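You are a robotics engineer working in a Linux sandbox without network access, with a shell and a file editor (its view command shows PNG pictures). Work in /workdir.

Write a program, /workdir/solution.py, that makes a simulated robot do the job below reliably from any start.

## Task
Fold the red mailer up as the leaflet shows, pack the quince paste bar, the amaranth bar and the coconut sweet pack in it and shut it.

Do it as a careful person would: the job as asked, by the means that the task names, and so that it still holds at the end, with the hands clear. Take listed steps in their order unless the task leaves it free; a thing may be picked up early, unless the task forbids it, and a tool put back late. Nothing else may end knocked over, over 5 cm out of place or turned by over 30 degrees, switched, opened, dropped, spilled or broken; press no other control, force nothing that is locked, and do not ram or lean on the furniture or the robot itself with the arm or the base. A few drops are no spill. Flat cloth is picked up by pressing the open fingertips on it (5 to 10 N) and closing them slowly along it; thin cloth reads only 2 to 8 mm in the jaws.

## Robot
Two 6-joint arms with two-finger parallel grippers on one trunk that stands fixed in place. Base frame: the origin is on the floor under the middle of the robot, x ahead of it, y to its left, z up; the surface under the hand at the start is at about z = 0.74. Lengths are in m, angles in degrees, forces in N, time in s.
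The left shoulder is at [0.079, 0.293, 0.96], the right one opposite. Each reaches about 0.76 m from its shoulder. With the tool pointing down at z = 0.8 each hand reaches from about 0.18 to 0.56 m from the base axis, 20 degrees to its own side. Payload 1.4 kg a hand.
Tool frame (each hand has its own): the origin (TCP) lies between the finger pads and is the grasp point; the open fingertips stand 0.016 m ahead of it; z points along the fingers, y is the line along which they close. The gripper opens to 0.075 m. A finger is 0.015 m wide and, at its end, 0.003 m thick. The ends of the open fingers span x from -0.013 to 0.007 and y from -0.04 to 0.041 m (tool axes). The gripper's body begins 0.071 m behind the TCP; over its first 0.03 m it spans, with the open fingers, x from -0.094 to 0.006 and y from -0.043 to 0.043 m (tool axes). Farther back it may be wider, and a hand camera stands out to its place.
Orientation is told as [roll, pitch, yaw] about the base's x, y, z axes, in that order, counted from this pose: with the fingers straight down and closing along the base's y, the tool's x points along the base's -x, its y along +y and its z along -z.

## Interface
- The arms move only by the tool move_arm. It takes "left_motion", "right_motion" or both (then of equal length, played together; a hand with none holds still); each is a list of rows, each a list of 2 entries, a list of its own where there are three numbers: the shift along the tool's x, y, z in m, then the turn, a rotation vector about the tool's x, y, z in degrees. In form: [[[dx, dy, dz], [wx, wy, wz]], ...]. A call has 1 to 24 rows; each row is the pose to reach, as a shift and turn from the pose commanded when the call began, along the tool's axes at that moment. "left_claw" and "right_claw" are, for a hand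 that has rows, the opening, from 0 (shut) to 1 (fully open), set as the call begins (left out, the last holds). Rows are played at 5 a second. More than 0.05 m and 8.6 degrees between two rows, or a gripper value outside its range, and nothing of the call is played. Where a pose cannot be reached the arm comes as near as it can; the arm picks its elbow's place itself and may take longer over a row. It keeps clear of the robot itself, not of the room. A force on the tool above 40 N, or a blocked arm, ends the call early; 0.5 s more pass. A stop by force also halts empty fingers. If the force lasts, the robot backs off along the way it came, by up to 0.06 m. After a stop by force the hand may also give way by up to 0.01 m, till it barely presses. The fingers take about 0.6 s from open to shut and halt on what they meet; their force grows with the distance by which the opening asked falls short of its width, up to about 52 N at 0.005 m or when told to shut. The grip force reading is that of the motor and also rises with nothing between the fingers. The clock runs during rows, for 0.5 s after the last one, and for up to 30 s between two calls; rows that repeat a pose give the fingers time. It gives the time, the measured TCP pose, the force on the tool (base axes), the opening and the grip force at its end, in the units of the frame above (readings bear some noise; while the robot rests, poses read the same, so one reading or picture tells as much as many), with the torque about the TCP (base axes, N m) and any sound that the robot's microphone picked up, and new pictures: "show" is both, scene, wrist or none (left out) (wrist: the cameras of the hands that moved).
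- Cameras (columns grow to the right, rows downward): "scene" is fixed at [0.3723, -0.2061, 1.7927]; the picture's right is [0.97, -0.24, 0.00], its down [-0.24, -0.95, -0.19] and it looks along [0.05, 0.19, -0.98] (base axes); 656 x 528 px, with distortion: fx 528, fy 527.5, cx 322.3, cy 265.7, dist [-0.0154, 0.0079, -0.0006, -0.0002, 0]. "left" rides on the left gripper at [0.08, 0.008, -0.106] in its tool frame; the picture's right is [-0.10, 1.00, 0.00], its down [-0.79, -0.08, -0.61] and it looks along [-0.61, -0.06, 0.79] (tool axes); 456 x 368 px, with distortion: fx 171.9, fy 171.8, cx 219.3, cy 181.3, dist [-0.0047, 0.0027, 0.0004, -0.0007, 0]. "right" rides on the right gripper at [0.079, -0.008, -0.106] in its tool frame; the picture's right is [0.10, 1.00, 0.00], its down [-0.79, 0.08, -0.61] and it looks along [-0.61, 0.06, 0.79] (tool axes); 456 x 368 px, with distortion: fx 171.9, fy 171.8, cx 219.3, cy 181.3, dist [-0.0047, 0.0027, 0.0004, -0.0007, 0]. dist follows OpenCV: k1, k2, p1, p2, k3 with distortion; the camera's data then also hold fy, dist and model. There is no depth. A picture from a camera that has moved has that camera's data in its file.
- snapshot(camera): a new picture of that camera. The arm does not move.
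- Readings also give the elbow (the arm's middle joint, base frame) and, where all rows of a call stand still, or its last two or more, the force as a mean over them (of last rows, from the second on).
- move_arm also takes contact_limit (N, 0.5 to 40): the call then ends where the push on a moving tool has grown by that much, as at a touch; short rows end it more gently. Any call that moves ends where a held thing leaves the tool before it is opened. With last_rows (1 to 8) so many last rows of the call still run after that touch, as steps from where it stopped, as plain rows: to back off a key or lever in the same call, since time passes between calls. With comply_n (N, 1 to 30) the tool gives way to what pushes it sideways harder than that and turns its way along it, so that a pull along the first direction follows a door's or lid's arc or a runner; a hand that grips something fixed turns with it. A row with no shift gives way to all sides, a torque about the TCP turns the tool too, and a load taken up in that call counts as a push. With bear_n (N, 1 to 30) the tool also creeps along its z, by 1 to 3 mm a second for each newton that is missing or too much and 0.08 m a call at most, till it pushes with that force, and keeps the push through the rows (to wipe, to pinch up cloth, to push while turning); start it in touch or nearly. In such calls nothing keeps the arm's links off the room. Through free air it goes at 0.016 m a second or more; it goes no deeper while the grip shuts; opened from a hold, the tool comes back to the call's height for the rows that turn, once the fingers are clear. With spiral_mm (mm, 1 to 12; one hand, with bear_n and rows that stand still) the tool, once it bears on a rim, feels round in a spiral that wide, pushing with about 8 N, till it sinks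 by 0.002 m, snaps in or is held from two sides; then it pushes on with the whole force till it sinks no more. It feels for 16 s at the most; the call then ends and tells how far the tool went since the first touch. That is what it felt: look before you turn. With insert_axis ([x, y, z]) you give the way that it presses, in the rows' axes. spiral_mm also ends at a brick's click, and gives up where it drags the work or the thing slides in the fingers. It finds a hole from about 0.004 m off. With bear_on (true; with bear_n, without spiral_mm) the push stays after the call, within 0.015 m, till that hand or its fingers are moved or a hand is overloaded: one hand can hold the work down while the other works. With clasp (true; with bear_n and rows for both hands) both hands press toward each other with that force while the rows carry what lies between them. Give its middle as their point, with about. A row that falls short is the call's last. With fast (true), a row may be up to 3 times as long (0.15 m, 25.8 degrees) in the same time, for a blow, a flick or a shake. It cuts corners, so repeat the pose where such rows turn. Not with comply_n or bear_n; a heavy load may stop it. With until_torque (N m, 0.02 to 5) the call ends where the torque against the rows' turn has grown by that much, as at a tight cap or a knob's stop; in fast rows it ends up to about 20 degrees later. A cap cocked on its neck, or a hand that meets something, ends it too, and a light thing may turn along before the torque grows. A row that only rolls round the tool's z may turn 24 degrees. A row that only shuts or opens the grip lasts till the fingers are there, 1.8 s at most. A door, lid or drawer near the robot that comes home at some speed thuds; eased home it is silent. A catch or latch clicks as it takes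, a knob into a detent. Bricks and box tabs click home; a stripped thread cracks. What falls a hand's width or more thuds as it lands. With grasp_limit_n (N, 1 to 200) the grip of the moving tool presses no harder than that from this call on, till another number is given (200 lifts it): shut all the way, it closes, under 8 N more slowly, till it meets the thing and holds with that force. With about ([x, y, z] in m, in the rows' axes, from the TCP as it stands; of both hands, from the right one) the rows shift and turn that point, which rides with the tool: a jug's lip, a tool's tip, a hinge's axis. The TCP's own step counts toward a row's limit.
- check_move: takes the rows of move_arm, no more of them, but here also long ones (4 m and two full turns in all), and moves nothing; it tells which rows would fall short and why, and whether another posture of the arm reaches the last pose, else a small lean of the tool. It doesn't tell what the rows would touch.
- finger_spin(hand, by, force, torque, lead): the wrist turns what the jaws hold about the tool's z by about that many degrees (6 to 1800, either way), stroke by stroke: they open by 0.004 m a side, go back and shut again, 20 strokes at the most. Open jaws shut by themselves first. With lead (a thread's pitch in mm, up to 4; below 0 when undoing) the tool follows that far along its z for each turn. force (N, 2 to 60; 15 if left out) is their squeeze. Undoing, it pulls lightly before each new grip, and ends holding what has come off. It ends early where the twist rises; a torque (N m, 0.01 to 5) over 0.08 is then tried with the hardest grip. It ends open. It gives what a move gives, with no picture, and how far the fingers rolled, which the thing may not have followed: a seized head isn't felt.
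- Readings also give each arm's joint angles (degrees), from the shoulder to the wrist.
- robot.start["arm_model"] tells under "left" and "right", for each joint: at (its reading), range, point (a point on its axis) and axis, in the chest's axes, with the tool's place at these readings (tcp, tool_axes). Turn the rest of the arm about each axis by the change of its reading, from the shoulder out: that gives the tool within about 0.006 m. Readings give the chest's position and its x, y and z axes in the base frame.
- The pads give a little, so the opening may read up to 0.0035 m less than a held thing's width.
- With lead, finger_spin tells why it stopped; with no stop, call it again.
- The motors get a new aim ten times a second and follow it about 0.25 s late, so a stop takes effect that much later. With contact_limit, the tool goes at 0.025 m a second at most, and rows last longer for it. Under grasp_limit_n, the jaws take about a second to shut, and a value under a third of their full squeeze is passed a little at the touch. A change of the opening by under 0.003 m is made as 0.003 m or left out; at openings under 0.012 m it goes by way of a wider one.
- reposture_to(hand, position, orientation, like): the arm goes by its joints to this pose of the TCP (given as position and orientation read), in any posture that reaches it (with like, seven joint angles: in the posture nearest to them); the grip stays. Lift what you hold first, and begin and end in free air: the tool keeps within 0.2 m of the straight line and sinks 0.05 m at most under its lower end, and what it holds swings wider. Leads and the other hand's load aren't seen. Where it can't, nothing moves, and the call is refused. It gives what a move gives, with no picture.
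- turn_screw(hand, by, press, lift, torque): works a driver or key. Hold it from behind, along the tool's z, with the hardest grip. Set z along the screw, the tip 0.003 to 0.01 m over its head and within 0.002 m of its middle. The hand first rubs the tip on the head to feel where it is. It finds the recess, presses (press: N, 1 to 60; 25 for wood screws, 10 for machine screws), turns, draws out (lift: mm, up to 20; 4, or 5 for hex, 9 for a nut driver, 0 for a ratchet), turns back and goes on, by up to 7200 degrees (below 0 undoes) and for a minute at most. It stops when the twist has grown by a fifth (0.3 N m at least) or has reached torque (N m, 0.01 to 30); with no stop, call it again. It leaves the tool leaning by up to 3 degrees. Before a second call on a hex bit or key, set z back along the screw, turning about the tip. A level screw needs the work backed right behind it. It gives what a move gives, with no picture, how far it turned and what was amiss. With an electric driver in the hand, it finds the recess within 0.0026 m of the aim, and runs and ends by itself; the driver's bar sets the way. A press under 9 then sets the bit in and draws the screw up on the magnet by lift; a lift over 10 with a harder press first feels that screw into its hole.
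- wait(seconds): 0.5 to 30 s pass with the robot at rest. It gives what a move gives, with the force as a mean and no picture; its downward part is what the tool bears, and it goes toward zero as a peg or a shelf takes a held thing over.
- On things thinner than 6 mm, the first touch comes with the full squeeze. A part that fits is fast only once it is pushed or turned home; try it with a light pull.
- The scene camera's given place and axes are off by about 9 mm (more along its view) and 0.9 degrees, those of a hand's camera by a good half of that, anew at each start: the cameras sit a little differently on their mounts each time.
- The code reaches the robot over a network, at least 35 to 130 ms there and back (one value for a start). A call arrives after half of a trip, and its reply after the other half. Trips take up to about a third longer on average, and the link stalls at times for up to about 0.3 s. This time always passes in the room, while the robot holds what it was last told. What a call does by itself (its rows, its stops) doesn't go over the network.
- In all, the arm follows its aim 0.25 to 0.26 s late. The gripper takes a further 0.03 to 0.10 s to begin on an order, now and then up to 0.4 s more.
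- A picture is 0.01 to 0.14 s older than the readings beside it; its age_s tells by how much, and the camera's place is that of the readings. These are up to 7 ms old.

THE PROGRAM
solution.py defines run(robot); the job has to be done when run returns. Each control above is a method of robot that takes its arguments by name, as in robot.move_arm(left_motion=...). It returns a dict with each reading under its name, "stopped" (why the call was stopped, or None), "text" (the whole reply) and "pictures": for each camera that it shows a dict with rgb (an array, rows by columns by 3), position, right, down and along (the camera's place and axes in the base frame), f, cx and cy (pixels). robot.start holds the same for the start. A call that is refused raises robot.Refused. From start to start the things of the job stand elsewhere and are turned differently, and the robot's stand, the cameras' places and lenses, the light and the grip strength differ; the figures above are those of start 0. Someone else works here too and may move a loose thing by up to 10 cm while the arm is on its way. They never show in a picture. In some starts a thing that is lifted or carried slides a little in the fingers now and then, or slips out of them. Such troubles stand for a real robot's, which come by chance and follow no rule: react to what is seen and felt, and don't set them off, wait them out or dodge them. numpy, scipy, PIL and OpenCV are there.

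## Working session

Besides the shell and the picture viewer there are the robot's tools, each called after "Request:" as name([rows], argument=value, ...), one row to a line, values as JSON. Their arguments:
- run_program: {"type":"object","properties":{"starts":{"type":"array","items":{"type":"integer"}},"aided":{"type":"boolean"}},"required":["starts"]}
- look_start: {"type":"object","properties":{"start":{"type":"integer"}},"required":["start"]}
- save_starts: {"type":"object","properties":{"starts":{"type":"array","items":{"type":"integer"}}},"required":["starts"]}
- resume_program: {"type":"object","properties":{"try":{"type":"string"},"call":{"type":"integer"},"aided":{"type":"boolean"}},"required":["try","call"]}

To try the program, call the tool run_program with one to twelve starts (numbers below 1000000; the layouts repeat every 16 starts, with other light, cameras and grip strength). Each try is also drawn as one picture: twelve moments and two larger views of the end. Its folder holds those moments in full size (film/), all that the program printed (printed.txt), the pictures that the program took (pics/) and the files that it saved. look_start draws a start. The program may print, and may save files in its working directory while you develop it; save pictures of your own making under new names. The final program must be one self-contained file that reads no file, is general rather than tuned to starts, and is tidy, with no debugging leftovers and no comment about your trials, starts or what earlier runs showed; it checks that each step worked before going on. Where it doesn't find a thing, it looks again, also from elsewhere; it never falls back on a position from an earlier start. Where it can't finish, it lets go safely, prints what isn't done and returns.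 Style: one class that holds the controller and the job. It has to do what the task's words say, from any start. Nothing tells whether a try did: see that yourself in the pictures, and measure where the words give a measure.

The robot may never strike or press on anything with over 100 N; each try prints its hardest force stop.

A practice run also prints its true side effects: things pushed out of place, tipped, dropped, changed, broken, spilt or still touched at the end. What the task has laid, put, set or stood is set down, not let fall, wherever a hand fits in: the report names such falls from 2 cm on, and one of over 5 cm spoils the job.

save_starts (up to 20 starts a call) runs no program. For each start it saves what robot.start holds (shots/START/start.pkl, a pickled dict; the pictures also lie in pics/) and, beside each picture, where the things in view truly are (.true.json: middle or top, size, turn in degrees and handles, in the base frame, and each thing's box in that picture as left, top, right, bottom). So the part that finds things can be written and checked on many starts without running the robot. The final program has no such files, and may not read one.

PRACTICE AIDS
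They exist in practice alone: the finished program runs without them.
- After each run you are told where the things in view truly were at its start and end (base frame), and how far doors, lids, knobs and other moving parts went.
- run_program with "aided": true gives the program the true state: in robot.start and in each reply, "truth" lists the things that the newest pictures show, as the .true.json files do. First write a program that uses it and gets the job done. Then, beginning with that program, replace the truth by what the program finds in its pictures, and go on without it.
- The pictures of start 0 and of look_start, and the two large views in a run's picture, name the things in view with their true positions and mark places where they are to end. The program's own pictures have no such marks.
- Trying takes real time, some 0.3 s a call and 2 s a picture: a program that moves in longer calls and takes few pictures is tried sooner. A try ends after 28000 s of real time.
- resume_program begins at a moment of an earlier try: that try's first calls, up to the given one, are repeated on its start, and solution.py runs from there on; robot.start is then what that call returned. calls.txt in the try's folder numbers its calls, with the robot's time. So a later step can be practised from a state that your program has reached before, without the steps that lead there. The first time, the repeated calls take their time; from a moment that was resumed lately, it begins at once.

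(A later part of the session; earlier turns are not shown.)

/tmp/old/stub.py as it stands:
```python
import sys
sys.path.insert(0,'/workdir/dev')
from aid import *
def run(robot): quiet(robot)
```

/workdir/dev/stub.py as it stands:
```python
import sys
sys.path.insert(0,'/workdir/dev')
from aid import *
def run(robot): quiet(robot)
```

Request:
run_program(starts=[21,22])

```text
start 21: the program ran to its end; ended at 697 s after 472 calls; force stops 1, the hardest at 40 N; side effects: none; picture: runs/097_start21/film.png
truly, at the start (base frame, m): red mailer middle [0.453, 0.074, 0.741], turned 69.0 degrees; quince paste bar middle [0.362, 0.413, 0.75], turned 158.0 degrees; red mailer inside top [0.45, 0.075, 0.743], turned 69.0 degrees; amaranth bar middle [0.476, 0.407, 0.749], turned 61.0 degrees; coconut sweet pack middle [0.346, -0.312, 0.749], turned -16.0 degrees; red mailer left back ear middle [0.33, -0.009, 0.741], turned to 0.0 degrees (shut 90.0, open 0.0); red mailer left lid wing middle [0.251, 0.034, 0.741], turned to 0.0 degrees (shut 90.0, open 0.0); red mailer left inner wall middle [0.386, -0.106, 0.741], turned to 0.0 degrees (shut 90.0, open 0.0); red mailer left wall top middle [0.397, -0.076, 0.741], turned to 0.0 degrees (shut 90.0, open 0.0); red mailer left outer wall middle [0.408, -0.046, 0.741], turned to -0.0 degrees (shut 90.0, open 0.0); red mailer lid middle [0.29, 0.135, 0.741], turned to -0.0 degrees (shut 90.0, open 0.0); red mailer back wall middle [0.371, 0.105, 0.741], turned to -0.0 degrees (shut 90.0, open 0.0); red mailer right lid wing middle [0.327, 0.237, 0.741], turned to 0.0 degrees (shut 90.0, open 0.0); red mailer right back ear middle [0.415, 0.217, 0.741], turned to 0.0 degrees (shut 90.0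, open 0.0); red mailer tuck flap middle [0.212, 0.164, 0.741], turned to -0.0 degrees (shut 90.0, open 0.0); red mailer left front ear middle [0.492, -0.07, 0.741], turned to -0.0 degrees (shut 90.0, open 0.0)
truly, at the end (base frame, m): red mailer left wall top middle [0.359, 0.092, 0.8], turned to 80.6 degrees (shut 90.0, open 0.0); red mailer right wall top middle [0.396, -0.095, 0.8], turned to 81.7 degrees (shut 90.0, open 0.0); red mailer left outer wall middle [0.359, 0.095, 0.771], turned to 89.6 degrees (shut 90.0, open 0.0); red mailer left inner wall middle [0.36, 0.088, 0.772], turned to 98.6 degrees (shut 90.0, open 0.0); red mailer left lid wing middle [0.361, 0.084, 0.776], turned to 90.0 degrees (shut 90.0, open 0.0); red mailer right outer wall middle [0.396, -0.098, 0.771], turned to 89.6 degrees (shut 90.0, open 0.0); red mailer right inner wall middle [0.395, -0.091, 0.772], turned to 97.5 degrees (shut 90.0, open 0.0); red mailer front wall middle [0.319, -0.013, 0.77], turned to 89.5 degrees (shut 90.0, open 0.0); red mailer tuck flap middle [0.322, -0.012, 0.769], turned to 88.1 degrees (shut 90.0, open 0.0); red mailer lid middle [0.378, -0.001, 0.797], turned to 91.4 degrees (shut 90.0, open 0.0); red mailer back wall middle [0.435, 0.01, 0.771], turned to 90.9 degrees (shut 90.0, open 0.0)
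truly, parts that move: red mailer left back ear turns from 90 (shut) to 0 (open) degrees: 0 at the start, -78.8 to 132.8 on the way, 89.5 at the end; red mailer left lid wing turns from 90 (shut) to 0 (open) degrees: 0 at the start, 0 to 172 on the way, 90 at the end; red mailer left inner wall turns from 90 (shut) to 0 (open) degrees: 0 at the start, 0 to 108.2 on the way, 98.6 at the end; red mailer left wall top turns from 90 (shut) to 0 (open) degrees: 0 at the start, 0 to 99.5 on the way, 80.6 at the end; red mailer left outer wall turns from 90 (shut) to 0 (open) degrees: -0 at the start, -0 to 90.4 on the way, 89.6 at the end; red mailer lid turns from 90 (shut) to 0 (open) degrees: -0 at the start, -30.9 to 91.4 on the way, 91.4 at the end; red mailer back wall turns from 90 (shut) to 0 (open) degrees: -0 at the start, -0 to 161.4 on the way, 90.9 at the end; red mailer right lid wing turns from 90 (shut) to 0 (open) degrees: 0 at the start, 0 to 172 on the way, 90.3 at the end
While trying to start the flaps: the right hand was stopped on its way.
The mailer is folded, packed and shut.

start 22: the program ran to its end; ended at 673 s after 467 calls; force stops 0; side effects: none; picture: runs/097_start22/film.png
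truly, at the start (base frame, m): red mailer middle [0.502, -0.119, 0.741], turned 38.0 degrees; quince paste bar middle [0.54, 0.263, 0.75], turned -155.0 degrees; red mailer inside top [0.5, -0.116, 0.743], turned 38.0 degrees; amaranth bar middle [0.428, 0.212, 0.749], turned -106.0 degrees; coconut sweet pack middle [0.398, -0.41, 0.749], turned -45.0 degrees; red mailer tuck flap middle [0.344, 0.084, 0.741], turned to -0.0 degrees (shut 90.0, open 0.0); red mailer lid middle [0.395, 0.018, 0.741], turned to -0.0 degrees (shut 90.0, open 0.0); red mailer left back ear middle [0.353, -0.125, 0.741], turned to 0.0 degrees (shut 90.0, open 0.0); red mailer right lid wing middle [0.48, 0.086, 0.741], turned to 0.0 degrees (shut 90.0, open 0.0); red mailer left lid wing middle [0.309, -0.047, 0.741], turned to 0.0 degrees (shut 90.0, open 0.0); red mailer left wall top middle [0.376, -0.217, 0.741], turned to 0.0 degrees (shut 90.0, open 0.0); red mailer left inner wall middle [0.351, -0.237, 0.741], turned to 0.0 degrees (shut 90.0, open 0.0); red mailer left outer wall middle [0.402, -0.198, 0.741], turned to -0.0 degrees (shut 90.0, open 0.0); red mailer back wall middle [0.448, -0.05, 0.741], turned to -0.0 degrees (shut 90.0, open 0.0); red mailer right back ear middle [0.544, 0.024, 0.741], turned to 0.0 degrees (shut 90.0, open 0.0); red mailer left front ear middle [0.46, -0.262, 0.741], turned to -0.0 degrees (shut 90.0, open 0.0)
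truly, at the end (base frame, m): red mailer left wall top middle [0.356, 0.095, 0.8], turned to 82.6 degrees (shut 90.0, open 0.0); red mailer left outer wall middle [0.355, 0.098, 0.771], turned to 89.6 degrees (shut 90.0, open 0.0); red mailer left lid wing middle [0.358, 0.087, 0.776], turned to 89.0 degrees (shut 90.0, open 0.0); red mailer left inner wall middle [0.357, 0.091, 0.772], turned to 96.7 degrees (shut 90.0, open 0.0); red mailer right wall top middle [0.4, -0.09, 0.8], turned to 81.9 degrees (shut 90.0, open 0.0); red mailer right outer wall middle [0.401, -0.094, 0.771], turned to 89.6 degrees (shut 90.0, open 0.0); red mailer right inner wall middle [0.399, -0.087, 0.772], turned to 97.3 degrees (shut 90.0, open 0.0); red mailer lid middle [0.379, 0.002, 0.797], turned to 91.5 degrees (shut 90.0, open 0.0); red mailer front wall middle [0.32, -0.011, 0.77], turned to 89.2 degrees (shut 90.0, open 0.0); red mailer tuck flap middle [0.323, -0.011, 0.769], turned to 88.0 degrees (shut 90.0, open 0.0); red mailer back wall middle [0.435, 0.016, 0.771], turned to 90.8 degrees (shut 90.0, open 0.0)
truly, parts that move: red mailer tuck flap turns from 90 (shut) to 0 (open) degrees: -0 at the start, -18.7 to 104 on the way, 88 at the end; red mailer lid turns from 90 (shut) to 0 (open) degrees: -0 at the start, -29.2 to 91.5 on the way, 91.5 at the end; red mailer left back ear turns from 90 (shut) to 0 (open) degrees: 0 at the start, -76.3 to 129.8 on the way, 89.5 at the end; red mailer right lid wing turns from 90 (shut) to 0 (open) degrees: 0 at the start, 0 to 172 on the way, 90.8 at the end; red mailer left lid wing turns from 90 (shut) to 0 (open) degrees: 0 at the start, 0 to 172 on the way, 89 at the end; red mailer left wall top turns from 90 (shut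) to 0 (open) degrees: 0 at the start, -0.1 to 99.6 on the way, 82.6 at the end; red mailer left inner wall turns from 90 (shut) to 0 (open) degrees: 0 at the start, 0 to 109.1 on the way, 96.7 at the end; red mailer left outer wall turns from 90 (shut) to 0 (open) degrees: -0 at the start, -0 to 90.4 on the way, 89.6 at the end
The mailer is folded, packed and shut.
```

View /workdir/runs/097_start22/film.png

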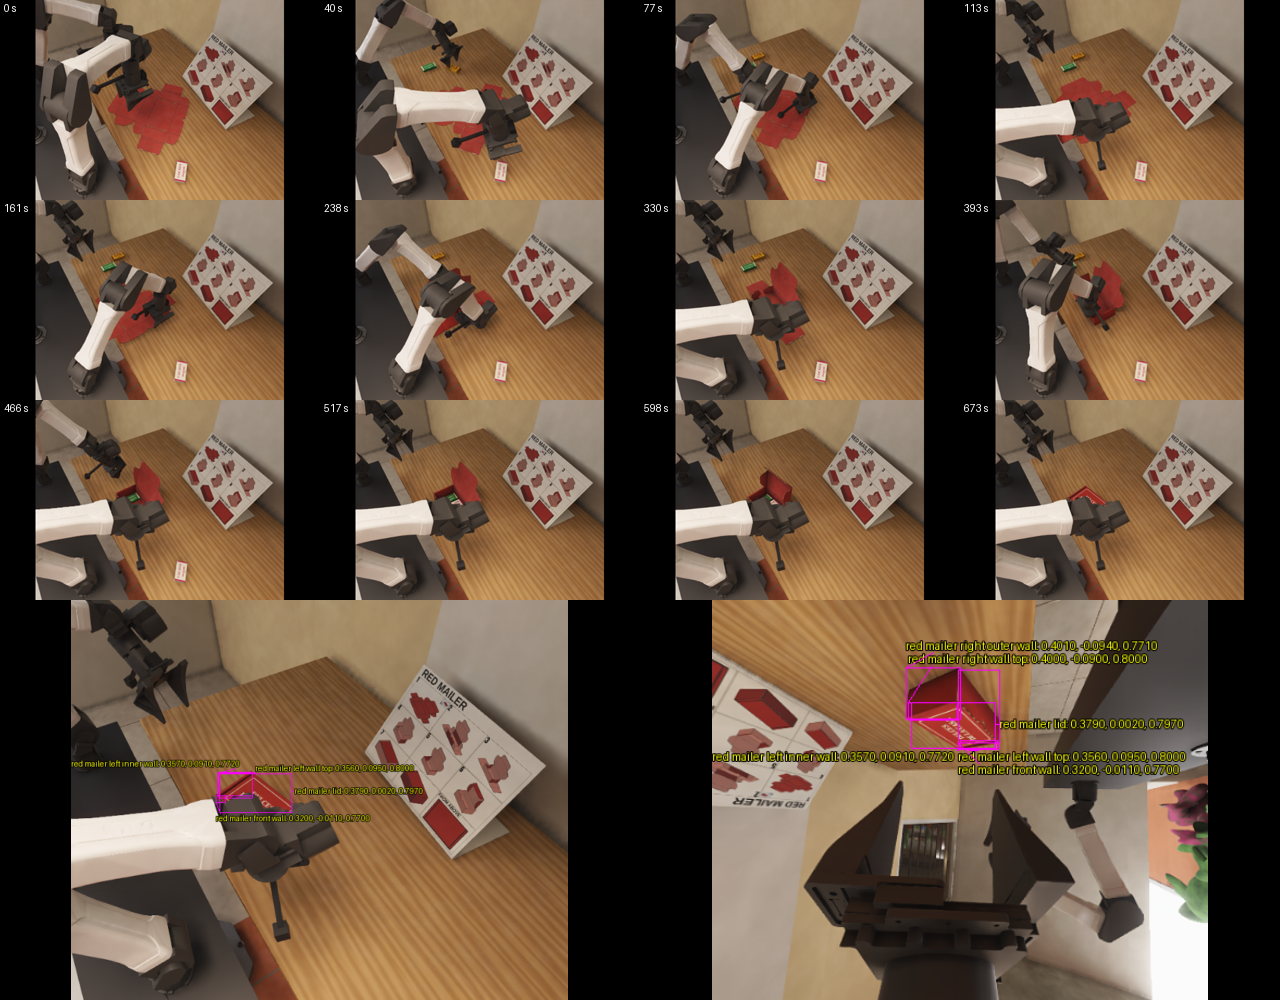

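```bash
cd /workdir; cp solution.py dev/solution_097.py; ls runs/097_start22 runs/097_start22/film; head -c 600 runs/097_start22/calls.txt; ls runs/097_start22/pics | tail -5; du -sh runs; df -h . | tail -1
```

```text
runs/097_start22:
calls.txt
film
film.png
pics
printed.txt
solution.py

runs/097_start22/film:
00_0s.png
01_40s.png
02_77s.png
03_113s.png
04_161s.png
05_238s.png
06_330s.png
07_393s.png
08_466s.png
09_517s.png
10_598s.png
11_673s.png
1 2.4 s move_arm
2 2.4 s snapshot
3 2.5 s snapshot
4 2.6 s snapshot
5 4.9 s move_arm
6 5.0 s snapshot
7 5.0 s snapshot
8 6.8 s move_arm
9 6.9 s snapshot
10 7.0 s snapshot
11 9.8 s move_arm
12 9.8 s snapshot
13 9.9 s snapshot
14 11.9 s move_arm
15 11.9 s snapshot
16 12.0 s snapshot
17 18.7 s move_arm
18 18.7 s snapshot
19 18.9 s snapshot
20 18.9 s snapshot
21 22.4 s move_arm
22 22.4 s snapshot
23 23.5 s move_arm
24 25.5 s move_arm
25 29.6 s move_arm
26 31.5 s move_arm
27 32.4 s move_arm
28 33.4 s move_arm
29 35.0 s move_arm
30 35.0 s snapshot
31 35.1 s snapshot
32 35.2 s snapshot
33 39.0 s move500_right.png
502_left.json
502_left.png
503_right.json
503_right.png
3.9G	runs
/dev/vda        252G  5.5G   76G   7% /
```

```bash
cd /workdir; cp dev/stub.py solution.py
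```

```text
(no output)
```

Request:
run_program(starts=[32,34,35,39,40,41,42,43,45,46], aided=true)

```text
start 32: the program ran to its end; ended at 678 s after 459 calls; force stops 0; side effects: none; picture: runs/098_start32/film.png
truly, at the start (base frame, m): red mailer middle [0.472, -0.105, 0.741], turned 144.0 degrees; quince paste bar middle [0.359, 0.245, 0.75], turned 42.0 degrees; red mailer inside top [0.47, -0.108, 0.743], turned 144.0 degrees; amaranth bar middle [0.494, 0.198, 0.749], turned 178.0 degrees; coconut sweet pack middle [0.661, -0.349, 0.749], turned -10.0 degrees; red mailer right inner wall middle [0.317, 0.007, 0.741], turned to 0.0 degrees (shut 90.0, open 0.0); red mailer right wall top middle [0.343, -0.012, 0.741], turned to 0.0 degrees (shut 90.0, open 0.0); red mailer right front ear middle [0.425, 0.036, 0.741], turned to -0.0 degrees (shut 90.0, open 0.0); red mailer right outer wall middle [0.369, -0.031, 0.741], turned to -0.0 degrees (shut 90.0, open 0.0); red mailer right lid wing middle [0.282, -0.184, 0.741], turned to 0.0 degrees (shut 90.0, open 0.0); red mailer right back ear middle [0.324, -0.105, 0.741], turned to 0.0 degrees (shut 90.0, open 0.0); red mailer lid middle [0.371, -0.247, 0.741], turned to -0.0 degrees (shut 90.0, open 0.0); red mailer back wall middle [0.421, -0.177, 0.741], turned to -0.0 degrees (shut 90.0, open 0.0); red mailer tuck flap middle [0.322, -0.314, 0.741], turned to -0.0 degrees (shut 90.0, open 0.0); red mailer front wall middle [0.524, -0.034, 0.741], turned to 0.0 degrees (shut 90.0, open 0.0); red mailer left lid wing middle [0.458, -0.311, 0.741], turned to 0.0 degrees (shut 90.0, open 0.0)
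truly, at the end (base frame, m): red mailer left wall top middle [0.355, 0.092, 0.8], turned to 80.6 degrees (shut 90.0, open 0.0); red mailer right wall top middle [0.393, -0.095, 0.8], turned to 80.7 degrees (shut 90.0, open 0.0); red mailer left outer wall middle [0.355, 0.095, 0.771], turned to 89.6 degrees (shut 90.0, open 0.0); red mailer left lid wing middle [0.357, 0.084, 0.776], turned to 89.1 degrees (shut 90.0, open 0.0); red mailer left inner wall middle [0.356, 0.088, 0.772], turned to 98.6 degrees (shut 90.0, open 0.0); red mailer right outer wall middle [0.393, -0.098, 0.771], turned to 89.6 degrees (shut 90.0, open 0.0); red mailer right lid wing middle [0.392, -0.087, 0.776], turned to 89.3 degrees (shut 90.0, open 0.0); red mailer right inner wall middle [0.392, -0.091, 0.772], turned to 98.4 degrees (shut 90.0, open 0.0); red mailer front wall middle [0.316, -0.013, 0.77], turned to 89.6 degrees (shut 90.0, open 0.0); red mailer tuck flap middle [0.319, -0.013, 0.769], turned to 88.0 degrees (shut 90.0, open 0.0); red mailer lid middle [0.375, -0.002, 0.797], turned to 91.5 degrees (shut 90.0, open 0.0); red mailer back wall middle [0.431, 0.01, 0.771], turned to 90.8 degrees (shut 90.0, open 0.0)
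truly, parts that move: red mailer right inner wall turns from 90 (shut) to 0 (open) degrees: 0 at the start, 0 to 110.8 on the way, 98.4 at the end; red mailer right wall top turns from 90 (shut) to 0 (open) degrees: 0 at the start, 0 to 98.3 on the way, 80.7 at the end; red mailer right front ear turns from 90 (shut) to 0 (open) degrees: -0 at the start, -6.3 to 129.7 on the way, 89.5 at the end; red mailer right outer wall turns from 90 (shut) to 0 (open) degrees: -0 at the start, -0.1 to 90.4 on the way, 89.6 at the end; red mailer right lid wing turns from 90 (shut) to 0 (open) degrees: 0 at the start, 0 to 172 on the way, 89.3 at the end; red mailer right back ear turns from 90 (shut) to 0 (open) degrees: 0 at the start, -77.6 to 132.9 on the way, 89.5 at the end; red mailer lid turns from 90 (shut) to 0 (open) degrees: -0 at the start, -28.2 to 91.5 on the way, 91.5 at the end; red mailer back wall turns from 90 (shut) to 0 (open) degrees: -0 at the start, -0 to 160.8 on the way, 90.8 at the end
retries {'set the box straight': 3}
The mailer is folded, packed and shut.
L=92 T=88 li=99 lw=89 ri=98 rw=89 |1,1,0 r-0,0,-0 qui 52,2,13 y2 t0 | ama -53,15,12 y-0 t0 | coc -4,1,12 y1 t0 |

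start 34: the program ran to its end; ended at 800 s after 525 calls; force stops 1, the hardest at 40 N; side effects: none; picture: runs/098_start34/film.png
truly, at the start (base frame, m): red mailer middle [0.446, -0.118, 0.741], turned -89.0 degrees; quince paste bar middle [0.678, 0.136, 0.75], turned -60.0 degrees; red mailer inside top [0.45, -0.118, 0.743], turned -89.0 degrees; amaranth bar middle [0.52, 0.244, 0.749], turned 161.0 degrees; coconut sweet pack middle [0.603, -0.348, 0.749], turned -165.0 degrees; red mailer front wall middle [0.358, -0.119, 0.741], turned to 0.0 degrees (shut 90.0, open 0.0); red mailer right front ear middle [0.361, -0.24, 0.741], turned to -0.0 degrees (shut 90.0, open 0.0); red mailer left front ear middle [0.358, 0.002, 0.741], turned to -0.0 degrees (shut 90.0, open 0.0); red mailer right outer wall middle [0.447, -0.246, 0.741], turned to -0.0 degrees (shut 90.0, open 0.0); red mailer left inner wall middle [0.444, 0.073, 0.741], turned to 0.0 degrees (shut 90.0, open 0.0); red mailer left wall top middle [0.444, 0.041, 0.741], turned to 0.0 degrees (shut 90.0, open 0.0); red mailer right wall top middle [0.448, -0.278, 0.741], turned to 0.0 degrees (shut 90.0, open 0.0); red mailer left outer wall middle [0.445, 0.009, 0.741], turned to -0.0 degrees (shut 90.0, open 0.0); red mailer right inner wall middle [0.448, -0.31, 0.741], turned to 0.0 degrees (shut 90.0, open 0.0); red mailer back wall middle [0.534, -0.117, 0.741], turned to -0.0 degrees (shut 90.0, open 0.0); red mailer right back ear middle [0.534, -0.238, 0.741], turned to 0.0 degrees (shut 90.0, open 0.0)
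truly, at the end (base frame, m): red mailer middle [0.388, -0.003, 0.741], turned -77.0 degrees; red mailer left wall top middle [0.367, 0.09, 0.8], turned to 79.9 degrees (shut 90.0, open 0.0); red mailer right wall top middle [0.409, -0.096, 0.8], turned to 81.5 degrees (shut 90.0, open 0.0); red mailer left outer wall middle [0.366, 0.093, 0.771], turned to 89.6 degrees (shut 90.0, open 0.0); red mailer left inner wall middle [0.367, 0.086, 0.772], turned to 99.3 degrees (shut 90.0, open 0.0); red mailer left lid wing middle [0.369, 0.082, 0.776], turned to 89.8 degrees (shut 90.0, open 0.0); red mailer right outer wall middle [0.409, -0.099, 0.771], turned to 89.6 degrees (shut 90.0, open 0.0); red mailer right inner wall middle [0.408, -0.092, 0.772], turned to 97.7 degrees (shut 90.0, open 0.0); red mailer front wall middle [0.33, -0.016, 0.77], turned to 89.7 degrees (shut 90.0, open 0.0); red mailer tuck flap middle [0.333, -0.015, 0.769], turned to 88.0 degrees (shut 90.0, open 0.0); red mailer lid middle [0.388, -0.003, 0.797], turned to 91.5 degrees (shut 90.0, open 0.0); red mailer back wall middle [0.445, 0.01, 0.771], turned to 90.7 degrees (shut 90.0, open 0.0)
truly, parts that move: red mailer front wall turns from 90 (shut) to 0 (open) degrees: 0 at the start, 0 to 140 on the way, 89.7 at the end; red mailer right front ear turns from 90 (shut) to 0 (open) degrees: -0 at the start, -11.1 to 131.3 on the way, 89.5 at the end; red mailer left front ear turns from 90 (shut) to 0 (open) degrees: -0 at the start, -10.9 to 129.4 on the way, 89.5 at the end; red mailer right outer wall turns from 90 (shut) to 0 (open) degrees: -0 at the start, -2 to 90.4 on the way, 89.6 at the end; red mailer left inner wall turns from 90 (shut) to 0 (open) degrees: 0 at the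 start, 0 to 105.7 on the way, 99.3 at the end; red mailer left wall top turns from 90 (shut) to 0 (open) degrees: 0 at the start, -0.1 to 99.6 on the way, 79.9 at the end; red mailer right wall top turns from 90 (shut) to 0 (open) degrees: 0 at the start, -0.1 to 98.1 on the way, 81.5 at the end; red mailer left outer wall turns from 90 (shut) to 0 (open) degrees: -0 at the start, -0.1 to 90.4 on the way, 89.6 at the end
retries {'start the flaps': 2, 'set the box straight': 3}
   ># 90 stopped in row 9 (right hand): the force on the tool passed its limit at 40 N (the readings are from after the stop)
   ># 246 the left forearm leant on something, up to 8 N
The mailer is folded, packed and shut.
L=92 T=88 li=99 lw=90 ri=98 rw=90 |1,-0,-0 r-0,-0,-0 qui 53,5,13 y2 t0 | ama -58,7,12 y0 t0 | coc -2,2,12 y0 t0 |

start 35: the program ran to its end; ended at 614 s after 416 calls; force stops 1, the hardest at 40 N; side effects: none; picture: runs/098_start35/film.png
truly, at the start (base frame, m): red mailer middle [0.475, -0.072, 0.741], turned -54.0 degrees; quince paste bar middle [0.386, 0.192, 0.75], turned -78.0 degrees; red mailer inside top [0.479, -0.069, 0.743], turned -54.0 degrees; amaranth bar middle [0.504, 0.41, 0.749], turned -97.0 degrees; coconut sweet pack middle [0.448, -0.377, 0.749], turned -29.0 degrees; red mailer left inner wall middle [0.362, 0.082, 0.741], turned to 0.0 degrees (shut 90.0, open 0.0); red mailer left wall top middle [0.381, 0.057, 0.741], turned to 0.0 degrees (shut 90.0, open 0.0); red mailer left outer wall middle [0.4, 0.031, 0.741], turned to -0.0 degrees (shut 90.0, open 0.0); red mailer left front ear middle [0.334, -0.026, 0.741], turned to -0.0 degrees (shut 90.0, open 0.0); red mailer left back ear middle [0.473,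 0.077, 0.741], turned to 0.0 degrees (shut 90.0, open 0.0); red mailer front wall middle [0.405, -0.124, 0.741], turned to 0.0 degrees (shut 90.0, open 0.0); red mailer left lid wing middle [0.552, 0.12, 0.741], turned to 0.0 degrees (shut 90.0, open 0.0); red mailer right front ear middle [0.478, -0.221, 0.741], turned to -0.0 degrees (shut 90.0, open 0.0); red mailer back wall middle [0.546, -0.019, 0.741], turned to -0.0 degrees (shut 90.0, open 0.0); red mailer right outer wall middle [0.551, -0.174, 0.741], turned to -0.0 degrees (shut 90.0, open 0.0); red mailer lid middle [0.616, 0.032, 0.741], turned to -0.0 degrees (shut 90.0, open 0.0)
truly, at the end (base frame, m): red mailer left wall top middle [0.36, 0.094, 0.8], turned to 81.9 degrees (shut 90.0, open 0.0); red mailer right wall top middle [0.403, -0.092, 0.8], turned to 81.0 degrees (shut 90.0, open 0.0); red mailer left outer wall middle [0.359, 0.097, 0.771], turned to 89.6 degrees (shut 90.0, open 0.0); red mailer left inner wall middle [0.361, 0.09, 0.772], turned to 97.3 degrees (shut 90.0, open 0.0); red mailer left lid wing middle [0.362, 0.085, 0.776], turned to 90.4 degrees (shut 90.0, open 0.0); red mailer right outer wall middle [0.404, -0.095, 0.771], turned to 89.6 degrees (shut 90.0, open 0.0); red mailer right lid wing middle [0.401, -0.084, 0.776], turned to 90.3 degrees (shut 90.0, open 0.0); red mailer right inner wall middle [0.402, -0.088, 0.772], turned to 98.2 degrees (shut 90.0, open 0.0); red mailer front wall middle [0.324, -0.013, 0.77], turned to 89.6 degrees (shut 90.0, open 0.0); red mailer tuck flap middle [0.327, -0.012, 0.769], turned to 88.0 degrees (shut 90.0, open 0.0); red mailer lid middle [0.382, 0.001, 0.797], turned to 91.5 degrees (shut 90.0, open 0.0); red mailer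 back wall middle [0.438, 0.014, 0.771], turned to 90.8 degrees (shut 90.0, open 0.0)
truly, parts that move: red mailer left inner wall turns from 90 (shut) to 0 (open) degrees: 0 at the start, 0 to 105.8 on the way, 97.3 at the end; red mailer left wall top turns from 90 (shut) to 0 (open) degrees: 0 at the start, -0.2 to 99.5 on the way, 81.9 at the end; red mailer left outer wall turns from 90 (shut) to 0 (open) degrees: -0 at the start, -0.4 to 90.4 on the way, 89.6 at the end; red mailer left front ear turns from 90 (shut) to 0 (open) degrees: -0 at the start, -9.3 to 132.1 on the way, 89.5 at the end; red mailer left back ear turns from 90 (shut) to 0 (open) degrees: 0 at the start, -78.9 to 133.9 on the way, 89.5 at the end; red mailer front wall turns from 90 (shut) to 0 (open) degrees: 0 at the start, 0 to 139.2 on the way, 89.6 at the end; red mailer left lid wing turns from 90 (shut) to 0 (open) degrees: 0 at the start, 0 to 172 on the way, 90.4 at the end; red mailer right front ear turns from 90 (shut) to 0 (open) degrees: -0 at the start, -9.3 to 130.7 on the way, 89.5 at the end
retries {'set the box straight': 2}
   ># 197 stopped in row 3 (left hand): the force on the tool passed its limit at 40 N (the readings are from after the stop)
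The mailer is folded, packed and shut.
L=92 T=88 li=97 lw=90 ri=98 rw=90 |-1,1,0 r-0,0,0 qui 54,1,13 y1 t0 | ama -55,3,12 y-1 t0 | coc 0,6,12 y1 t0 |

start 39: the program ran to its end; ended at 497 s after 342 calls; force stops 1, the hardest at 40 N; side effects: none; picture: runs/098_start39/film.png
truly, at the start (base frame, m): red mailer middle [0.407, 0.125, 0.741], turned 125.0 degrees; quince paste bar middle [0.263, 0.486, 0.75], turned 134.0 degrees; red mailer inside top [0.404, 0.123, 0.743], turned 125.0 degrees; amaranth bar middle [0.407, 0.454, 0.749], turned -173.0 degrees; coconut sweet pack middle [0.4, -0.289, 0.749], turned -179.0 degrees; red mailer lid middle [0.264, 0.025, 0.741], turned to -0.0 degrees (shut 90.0, open 0.0); red mailer tuck flap middle [0.196, -0.022, 0.741], turned to -0.0 degrees (shut 90.0, open 0.0); red mailer back wall middle [0.335, 0.074, 0.741], turned to -0.0 degrees (shut 90.0, open 0.0); red mailer left lid wing middle [0.325, -0.065, 0.741], turned to 0.0 degrees (shut 90.0, open 0.0); red mailer right inner wall middle [0.297, 0.282, 0.741], turned to 0.0 degrees (shut 90.0, open 0.0); red mailer right lid wing middle [0.201, 0.113, 0.741], turned to 0.0 degrees (shut 90.0, open 0.0); red mailer left back ear middle [0.405, -0.024, 0.741], turned to 0.0 degrees (shut 90.0, open 0.0); red mailer right wall top middle [0.316, 0.256, 0.741], turned to 0.0 degrees (shut 90.0, open 0.0); red mailer right outer wall middle [0.334, 0.229, 0.741], turned to -0.0 degrees (shut 90.0, open 0.0); red mailer right back ear middle [0.267, 0.174, 0.741], turned to 0.0 degrees (shut 90.0, open 0.0); red mailer right front ear middle [0.409, 0.274, 0.741], turned to -0.0 degrees (shut 90.0, open 0.0)
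truly, at the end (base frame, m): red mailer middle [0.402, 0.001, 0.741], turned -89.0 degrees; quince paste bar middle [0.263, 0.486, 0.75], turned 134.0 degrees; red mailer inside top [0.406, 0.001, 0.743], turned -89.0 degrees; amaranth bar middle [0.407, 0.454, 0.749], turned -173.0 degrees; coconut sweet pack middle [0.417, -0.378, 0.749], turned -89.0 degrees; red mailer left wall top middle [0.401, 0.096, 0.8], turned to 81.5 degrees (shut 90.0, open 0.0); red mailer right wall top middle [0.403, -0.094, 0.8], turned to 79.0 degrees (shut 90.0, open 0.0); red mailer left lid wing middle [0.477, 0.11, 0.856], turned to 0.3 degrees (shut 90.0, open 0.0); red mailer right lid wing middle [0.479, -0.107, 0.856], turned to 0.3 degrees (shut 90.0, open 0.0); red mailer left outer wall middle [0.401, 0.099, 0.771], turned to 89.6 degrees (shut 90.0, open 0.0); red mailer left inner wall middle [0.401, 0.092, 0.772], turned to 97.8 degrees (shut 90.0, open 0.0); red mailer right outer wall middle [0.403, -0.098, 0.771], turned to 89.6 degrees (shut 90.0, open 0.0); red mailer right inner wall middle [0.403, -0.091, 0.772], turned to 100.2 degrees (shut 90.0, open 0.0); red mailer tuck flap middle [0.496, 0.002, 0.935], turned to 6.6 degrees (shut 90.0, open 0.0); red mailer front wall middle [0.343, 0.0, 0.77], turned to 88.8 degrees (shut 90.0, open 0.0); red mailer lid middle [0.477, 0.002, 0.855], turned to -14.0 degrees (shut 90.0, open 0.0)
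truly, parts that move: red mailer lid turns from 90 (shut) to 0 (open) degrees: -0 at the start, -30.7 to 13.1 on the way, -14 at the end; red mailer tuck flap turns from 90 (shut) to 0 (open) degrees: -0 at the start, -1 to 10.4 on the way, 6.6 at the end; red mailer back wall turns from 90 (shut) to 0 (open) degrees: -0 at the start, -0.1 to 161 on the way, 88.9 at the end; red mailer left lid wing turns from 90 (shut) to 0 (open) degrees: 0 at the start, 0 to 0.3 on the way, 0.3 at the end; red mailer right inner wall turns from 90 (shut) to 0 (open) degrees: 0 at the start, 0 to 110.8 on the way, 100.2 at the end; red mailer right lid wing turns from 90 (shut) to 0 (open) degrees: 0 at the start, 0 to 0.3 on the way, 0.3 at the end; red mailer left back ear turns from 90 (shut) to 0 (open) degrees: 0 at the start, -78.3 to 132 on the way, 89.5 at the end; red mailer right wall top turns from 90 (shut) to 0 (open) degrees: 0 at the start, 0 to 92 on the way, 79 at the end
retries {'start the flaps': 2, 'pack the quince paste bar': 5}
   ># 87 stopped in row 5 (left hand): the force on the tool passed its limit at 40 N (the readings are from after the stop);
   ># 272 left hand out of reach, approached as far as the arm can: row 2 (row 2: the arm would meet the robot's body; short 
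   ># 273 left hand out of reach, approached as far as the arm can: row 1 (row 1: the arm would meet the robot's body; short 
   ># 286 left hand out of reach, approached as far as the arm can: row 2 (row 2: the arm would meet the robot's body; short 
   ># 287 left hand out of reach, approached as far as the arm can: row 1 (row 1: the arm would meet the robot's body; short 
   ># 300 left hand out of reach, approached as far as the arm can: row 1 (row 1: the arm would meet the robot's body; short 
   ># 301 left hand out of reach, approached as far as the arm can: row 1 (row 1: the arm would meet the robot's body; short 
   ># 314 left hand out of reach, approached as far as the arm can: row 1 (row 1: the arm would meet the robot's body; short 
   ># 315 left hand out of reach, approached as far as the arm can: row 1 (row 1: the arm would meet the robot's body; short 
   ># 328 left hand out of reach, approached as far as the arm can: row 2 (row 2: the arm would meet the robot's body; short 
   ># 329 left hand out of reach, approached as far as the arm can: row 1 (row 1: the arm would meet the robot's body; short 
Stopped: could not pack the quince paste bar. Not done: pack the sweets; fold the wings and the tuck flap; shut the lid.
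L=-14 T=7 li=98 lw=0 ri=100 rw=0 |-1,-2,0 r0,0,0 qui -487,-134,10 y43 t0 | ama -453,10,9 y-84 t0 | coc 379,11,9 y0 t0 |

start 40: the program ran to its end; ended at 688 s after 458 calls; force stops 0; side effects: none; picture: runs/098_start40/film.png
truly, at the start (base frame, m): red mailer middle [0.425, -0.064, 0.741], turned 65.0 degrees; quince paste bar middle [0.378, 0.181, 0.75], turned -160.0 degrees; red mailer inside top [0.421, -0.063, 0.743], turned 65.0 degrees; amaranth bar middle [0.422, 0.346, 0.749], turned 33.0 degrees; coconut sweet pack middle [0.334, -0.391, 0.749], turned -149.0 degrees; red mailer right lid wing middle [0.312, 0.109, 0.741], turned to 0.0 degrees (shut 90.0, open 0.0); red mailer left back ear middle [0.295, -0.137, 0.741], turned to 0.0 degrees (shut 90.0, open 0.0); red mailer left outer wall middle [0.37, -0.18, 0.741], turned to -0.0 degrees (shut 90.0, open 0.0); red mailer right back ear middle [0.398, 0.082, 0.741], turned to 0.0 degrees (shut 90.0, open 0.0); red mailer back wall middle [0.345, -0.027, 0.741], turned to -0.0 degrees (shut 90.0, open 0.0); red mailer left wall top middle [0.356, -0.209, 0.741], turned to 0.0 degrees (shut 90.0, open 0.0); red mailer left lid wing middle [0.22, -0.087, 0.741], turned to 0.0 degrees (shut 90.0, open 0.0); red mailer lid middle [0.267, 0.01, 0.741], turned to -0.0 degrees (shut 90.0, open 0.0); red mailer left inner wall middle [0.343, -0.238, 0.741], turned to 0.0 degrees (shut 90.0, open 0.0); red mailer tuck flap middle [0.192, 0.045, 0.741], turned to -0.0 degrees (shut 90.0, open 0.0); red mailer left front ear middle [0.451, -0.211, 0.741], turned to -0.0 degrees (shut 90.0, open 0.0)
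truly, at the end (base frame, m): red mailer left wall top middle [0.359, 0.091, 0.8], turned to 81.3 degrees (shut 90.0, open 0.0); red mailer right wall top middle [0.399, -0.095, 0.8], turned to 80.6 degrees (shut 90.0, open 0.0); red mailer left outer wall middle [0.359, 0.094, 0.771], turned to 89.6 degrees (shut 90.0, open 0.0); red mailer left inner wall middle [0.36, 0.087, 0.772], turned to 97.9 degrees (shut 90.0, open 0.0); red mailer left lid wing middle [0.361, 0.083, 0.776], turned to 90.3 degrees (shut 90.0, open 0.0); red mailer right outer wall middle [0.4, -0.098, 0.771], turned to 89.6 degrees (shut 90.0, open 0.0); red mailer right inner wall middle [0.398, -0.091, 0.772], turned to 98.6 degrees (shut 90.0, open 0.0); red mailer front wall middle [0.321, -0.014, 0.77], turned to 89.6 degrees (shut 90.0, open 0.0); red mailer tuck flap middle [0.324, -0.014, 0.769], turned to 88.0 degrees (shut 90.0, open 0.0); red mailer lid middle [0.38, -0.002, 0.797], turned to 91.5 degrees (shut 90.0, open 0.0); red mailer back wall middle [0.436, 0.01, 0.771], turned to 90.8 degrees (shut 90.0, open 0.0)
truly, parts that move: red mailer right lid wing turns from 90 (shut) to 0 (open) degrees: 0 at the start, 0 to 172 on the way, 89.9 at the end; red mailer left back ear turns from 90 (shut) to 0 (open) degrees: 0 at the start, -78.8 to 131.8 on the way, 89.5 at the end; red mailer left outer wall turns from 90 (shut) to 0 (open) degrees: -0 at the start, -0 to 90.4 on the way, 89.6 at the end; red mailer right back ear turns from 90 (shut) to 0 (open) degrees: 0 at the start, -78.8 to 134.8 on the way, 89.5 at the end; red mailer back wall turns from 90 (shut) to 0 (open) degrees: -0 at the start, -0 to 161.1 on the way, 90.8 at the end; red mailer left wall top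 turns from 90 (shut) to 0 (open) degrees: 0 at the start, 0 to 99.6 on the way, 81.3 at the end; red mailer left lid wing turns from 90 (shut) to 0 (open) degrees: 0 at the start, 0 to 172 on the way, 90.3 at the end; red mailer lid turns from 90 (shut) to 0 (open) degrees: -0 at the start, -30 to 91.5 on the way, 91.5 at the end
retries {'start the flaps': 2, 'set the box straight': 3}
The mailer is folded, packed and shut.
L=92 T=88 li=98 lw=90 ri=99 rw=90 |-0,0,0 r-0,0,-0 qui 54,5,13 y2 t0 | ama -56,5,12 y0 t0 | coc -1,4,12 y1 t0 |

start 41: the program ran to its end; ended at 578 s after 385 calls; force stops 0; side effects: none; picture: runs/098_start41/film.png
truly, at the start (base frame, m): red mailer middle [0.428, 0.205, 0.741], turned -58.0 degrees; quince paste bar middle [0.291, 0.439, 0.75], turned -42.0 degrees; red mailer inside top [0.431, 0.207, 0.743], turned -58.0 degrees; amaranth bar middle [0.466, 0.524, 0.749], turned 162.0 degrees; coconut sweet pack middle [0.379, -0.205, 0.749], turned 129.0 degrees; red mailer left front ear middle [0.29, 0.262, 0.741], turned to -0.0 degrees (shut 90.0, open 0.0); red mailer left inner wall middle [0.326, 0.367, 0.741], turned to 0.0 degrees (shut 90.0, open 0.0); red mailer left wall top middle [0.343, 0.34, 0.741], turned to 0.0 degrees (shut 90.0, open 0.0); red mailer left outer wall middle [0.36, 0.313, 0.741], turned to -0.0 degrees (shut 90.0, open 0.0); red mailer right front ear middle [0.418, 0.056, 0.741], turned to -0.0 degrees (shut 90.0, open 0.0); red mailer front wall middle [0.353, 0.158, 0.741], turned to 0.0 degrees (shut 90.0, open 0.0); red mailer left back ear middle [0.437, 0.353, 0.741], turned to 0.0 degrees (shut 90.0, open 0.0); red mailer right outer wall middle [0.495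, 0.096, 0.741], turned to -0.0 degrees (shut 90.0, open 0.0); red mailer right wall top middle [0.512, 0.069, 0.741], turned to 0.0 degrees (shut 90.0, open 0.0); red mailer back wall middle [0.502, 0.251, 0.741], turned to -0.0 degrees (shut 90.0, open 0.0); red mailer right inner wall middle [0.529, 0.042, 0.741], turned to 0.0 degrees (shut 90.0, open 0.0)
truly, at the end (base frame, m): red mailer middle [0.335, -0.092, 0.741], turned -105.0 degrees; quince paste bar middle [0.312, -0.129, 0.753], turned -105.0 degrees; red mailer inside top [0.339, -0.093, 0.743], turned -105.0 degrees; amaranth bar middle [0.343, -0.028, 0.752], turned 79.0 degrees; coconut sweet pack middle [0.328, -0.07, 0.752], turned 80.0 degrees; red mailer right lid wing middle [0.379, -0.216, 0.856], turned to -0.5 degrees (shut 90.0, open 0.0); red mailer right wall top middle [0.31, -0.184, 0.8], turned to 81.5 degrees (shut 90.0, open 0.0); red mailer tuck flap middle [0.446, -0.122, 0.914], turned to -66.2 degrees (shut 90.0, open 0.0); red mailer right outer wall middle [0.31, -0.187, 0.771], turned to 89.6 degrees (shut 90.0, open 0.0); red mailer right inner wall middle [0.311, -0.181, 0.772], turned to 97.7 degrees (shut 90.0, open 0.0); red mailer lid middle [0.407, -0.112, 0.855], turned to -14.7 degrees (shut 90.0, open 0.0); red mailer front wall middle [0.278, -0.077, 0.77], turned to 89.4 degrees (shut 90.0, open 0.0); red mailer back wall middle [0.392, -0.108, 0.771], turned to 89.7 degrees (shut 90.0, open 0.0); red mailer left lid wing middle [0.434, -0.007, 0.857], turned to 4.6 degrees (shut 90.0, open 0.0); red mailer left wall top middle [0.36, 0.0, 0.8], turned to 80.5 degrees (shut 90.0, open 0.0); red mailer left front ear middle [0.328, 0.008, 0.769], turned to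 89.5 degrees (shut 90.0, open 0.0)
truly, parts that move: red mailer left front ear turns from 90 (shut) to 0 (open) degrees: -0 at the start, -4.6 to 132.5 on the way, 89.5 at the end; red mailer left inner wall turns from 90 (shut) to 0 (open) degrees: 0 at the start, -0.1 to 110.3 on the way, 98.7 at the end; red mailer left wall top turns from 90 (shut) to 0 (open) degrees: 0 at the start, -0.1 to 99.5 on the way, 80.5 at the end; red mailer left outer wall turns from 90 (shut) to 0 (open) degrees: -0 at the start, -0 to 90.4 on the way, 89.6 at the end; red mailer right front ear turns from 90 (shut) to 0 (open) degrees: -0 at the start, -4.6 to 128.5 on the way, 89.5 at the end; red mailer front wall turns from 90 (shut) to 0 (open) degrees: 0 at the start, 0 to 136.9 on the way, 89.4 at the end; red mailer left back ear turns from 90 (shut) to 0 (open) degrees: 0 at the start, -78.9 to 133.2 on the way, 89.5 at the end; red mailer right outer wall turns from 90 (shut) to 0 (open) degrees: -0 at the start, -0 to 90.4 on the way, 89.6 at the end
retries {'set the box straight': 2, 'fold the right wing': 3}
Stopped: could not fold the right wing. Not done: fold the wings and the tuck flap; shut the lid.
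L=-15 T=-66 li=99 lw=5 ri=98 rw=-0 |0,-3,0 r-0,0,0 qui 41,-13,13 y0 t0 | ama -64,-9,12 y4 t0 | coc -20,-13,12 y5 t0 |

start 42: the program ran to its end; ended at 802 s after 517 calls; force stops 0; side effects: none; picture: runs/098_start42/film.png
truly, at the start (base frame, m): red mailer middle [0.586, 0.276, 0.741], turned 98.0 degrees; quince paste bar middle [0.411, 0.464, 0.75], turned -23.0 degrees; red mailer inside top [0.582, 0.275, 0.743], turned 98.0 degrees; amaranth bar middle [0.271, 0.369, 0.749], turned 6.0 degrees; coconut sweet pack middle [0.332, -0.074, 0.749], turned 175.0 degrees; red mailer tuck flap middle [0.331, 0.241, 0.741], turned to -0.0 degrees (shut 90.0, open 0.0); red mailer left lid wing middle [0.426, 0.145, 0.741], turned to 0.0 degrees (shut 90.0, open 0.0); red mailer right lid wing middle [0.397, 0.36, 0.741], turned to 0.0 degrees (shut 90.0, open 0.0); red mailer lid middle [0.413, 0.253, 0.741], turned to -0.0 degrees (shut 90.0, open 0.0); red mailer back wall middle [0.499, 0.264, 0.741], turned to -0.0 degrees (shut 90.0, open 0.0); red mailer left back ear middle [0.516, 0.144, 0.741], turned to 0.0 degrees (shut 90.0, open 0.0); red mailer right back ear middle [0.484, 0.384, 0.741], turned to 0.0 degrees (shut 90.0, open 0.0); red mailer left inner wall middle [0.612, 0.086, 0.741], turned to 0.0 degrees (shut 90.0, open 0.0); red mailer left wall top middle [0.607, 0.117, 0.741], turned to 0.0 degrees (shut 90.0, open 0.0); red mailer right outer wall middle [0.569, 0.402, 0.741], turned to -0.0 degrees (shut 90.0, open 0.0); red mailer left outer wall middle [0.603, 0.15, 0.741], turned to -0.0 degrees (shut 90.0, open 0.0)
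truly, at the end (base frame, m): red mailer left wall top middle [0.357, 0.093, 0.8], turned to 80.4 degrees (shut 90.0, open 0.0); red mailer right wall top middle [0.395, -0.093, 0.8], turned to 78.1 degrees (shut 90.0, open 0.0); red mailer left outer wall middle [0.356, 0.096, 0.771], turned to 89.6 degrees (shut 90.0, open 0.0); red mailer left inner wall middle [0.358, 0.089, 0.772], turned to 98.8 degrees (shut 90.0, open 0.0); red mailer left lid wing middle [0.359, 0.085, 0.776], turned to 90.1 degrees (shut 90.0, open 0.0); red mailer right outer wall middle [0.396, -0.097, 0.771], turned to 89.6 degrees (shut 90.0, open 0.0); red mailer right inner wall middle [0.394, -0.09, 0.772], turned to 101.0 degrees (shut 90.0, open 0.0); red mailer front wall middle [0.318, -0.012, 0.77], turned to 89.3 degrees (shut 90.0, open 0.0); red mailer tuck flap middle [0.321, -0.011, 0.769], turned to 88.3 degrees (shut 90.0, open 0.0); red mailer lid middle [0.376, 0.0, 0.797], turned to 91.2 degrees (shut 90.0, open 0.0); red mailer back wall middle [0.433, 0.011, 0.771], turned to 91.1 degrees (shut 90.0, open 0.0)
truly, parts that move: red mailer tuck flap turns from 90 (shut) to 0 (open) degrees: -0 at the start, -0 to 112.1 on the way, 88.3 at the end; red mailer left lid wing turns from 90 (shut) to 0 (open) degrees: 0 at the start, 0 to 172 on the way, 90.1 at the end; red mailer right lid wing turns from 90 (shut) to 0 (open) degrees: 0 at the start, 0 to 172 on the way, 90.6 at the end; red mailer lid turns from 90 (shut) to 0 (open) degrees: -0 at the start, -30.9 to 91.2 on the way, 91.2 at the end; red mailer back wall turns from 90 (shut) to 0 (open) degrees: -0 at the start, -0 to 161.4 on the way, 91.1 at the end; red mailer left back ear turns from 90 (shut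) to 0 (open) degrees: 0 at the start, -78.9 to 134 on the way, 89.5 at the end; red mailer right back ear turns from 90 (shut) to 0 (open) degrees: 0 at the start, -78.9 to 133.8 on the way, 89.5 at the end; red mailer left inner wall turns from 90 (shut) to 0 (open) degrees: 0 at the start, 0 to 110.7 on the way, 98.8 at the end
retries {'set the box straight': 3, 'lock the right side': 2, 'pack the quince paste bar': 2, 'pack the coconut sweet pack': 2}
The mailer is folded, packed and shut.
L=91 T=88 li=99 lw=90 ri=101 rw=91 |-0,-0,-0 r-0,0,0 qui 54,2,13 y-1 t0 | ama -56,7,12 y-1 t0 | coc -1,1,12 y-1 t0 |

start 43: the program ran to its end; ended at 674 s after 453 calls; force stops 0; side effects: none; picture: runs/098_start43/film.png
truly, at the start (base frame, m): red mailer middle [0.424, -0.03, 0.741], turned -101.0 degrees; quince paste bar middle [0.432, 0.287, 0.75], turned 87.0 degrees; red mailer inside top [0.428, -0.031, 0.743], turned -101.0 degrees; amaranth bar middle [0.572, 0.465, 0.749], turned -23.0 degrees; coconut sweet pack middle [0.549, -0.253, 0.749], turned 99.0 degrees; red mailer right front ear middle [0.316, -0.132, 0.741], turned to -0.0 degrees (shut 90.0, open 0.0); red mailer front wall middle [0.338, -0.013, 0.741], turned to 0.0 degrees (shut 90.0, open 0.0); red mailer right outer wall middle [0.4, -0.155, 0.741], turned to -0.0 degrees (shut 90.0, open 0.0); red mailer right wall top middle [0.394, -0.187, 0.741], turned to 0.0 degrees (shut 90.0, open 0.0); red mailer right inner wall middle [0.388, -0.218, 0.741], turned to 0.0 degrees (shut 90.0, open 0.0); red mailer left front ear middle [0.361, 0.105, 0.741], turned to -0.0 degrees (shut 90.0, open 0.0); red mailer right back ear middle [0.486, -0.165, 0.741],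 turned to 0.0 degrees (shut 90.0, open 0.0); red mailer back wall middle [0.51, -0.046, 0.741], turned to -0.0 degrees (shut 90.0, open 0.0); red mailer left outer wall middle [0.448, 0.095, 0.741], turned to -0.0 degrees (shut 90.0, open 0.0); red mailer left wall top middle [0.454, 0.127, 0.741], turned to 0.0 degrees (shut 90.0, open 0.0); red mailer left inner wall middle [0.46, 0.158, 0.741], turned to 0.0 degrees (shut 90.0, open 0.0)
truly, at the end (base frame, m): red mailer left wall top middle [0.355, 0.096, 0.8], turned to 81.7 degrees (shut 90.0, open 0.0); red mailer right wall top middle [0.399, -0.09, 0.8], turned to 80.8 degrees (shut 90.0, open 0.0); red mailer left outer wall middle [0.355, 0.099, 0.771], turned to 89.6 degrees (shut 90.0, open 0.0); red mailer left lid wing middle [0.358, 0.088, 0.776], turned to 89.7 degrees (shut 90.0, open 0.0); red mailer left inner wall middle [0.356, 0.092, 0.772], turned to 97.5 degrees (shut 90.0, open 0.0); red mailer right outer wall middle [0.4, -0.093, 0.771], turned to 89.6 degrees (shut 90.0, open 0.0); red mailer right inner wall middle [0.398, -0.086, 0.772], turned to 98.4 degrees (shut 90.0, open 0.0); red mailer lid middle [0.378, 0.003, 0.797], turned to 91.5 degrees (shut 90.0, open 0.0); red mailer front wall middle [0.32, -0.011, 0.77], turned to 89.5 degrees (shut 90.0, open 0.0); red mailer tuck flap middle [0.323, -0.01, 0.769], turned to 88.0 degrees (shut 90.0, open 0.0); red mailer back wall middle [0.434, 0.016, 0.771], turned to 90.8 degrees (shut 90.0, open 0.0)
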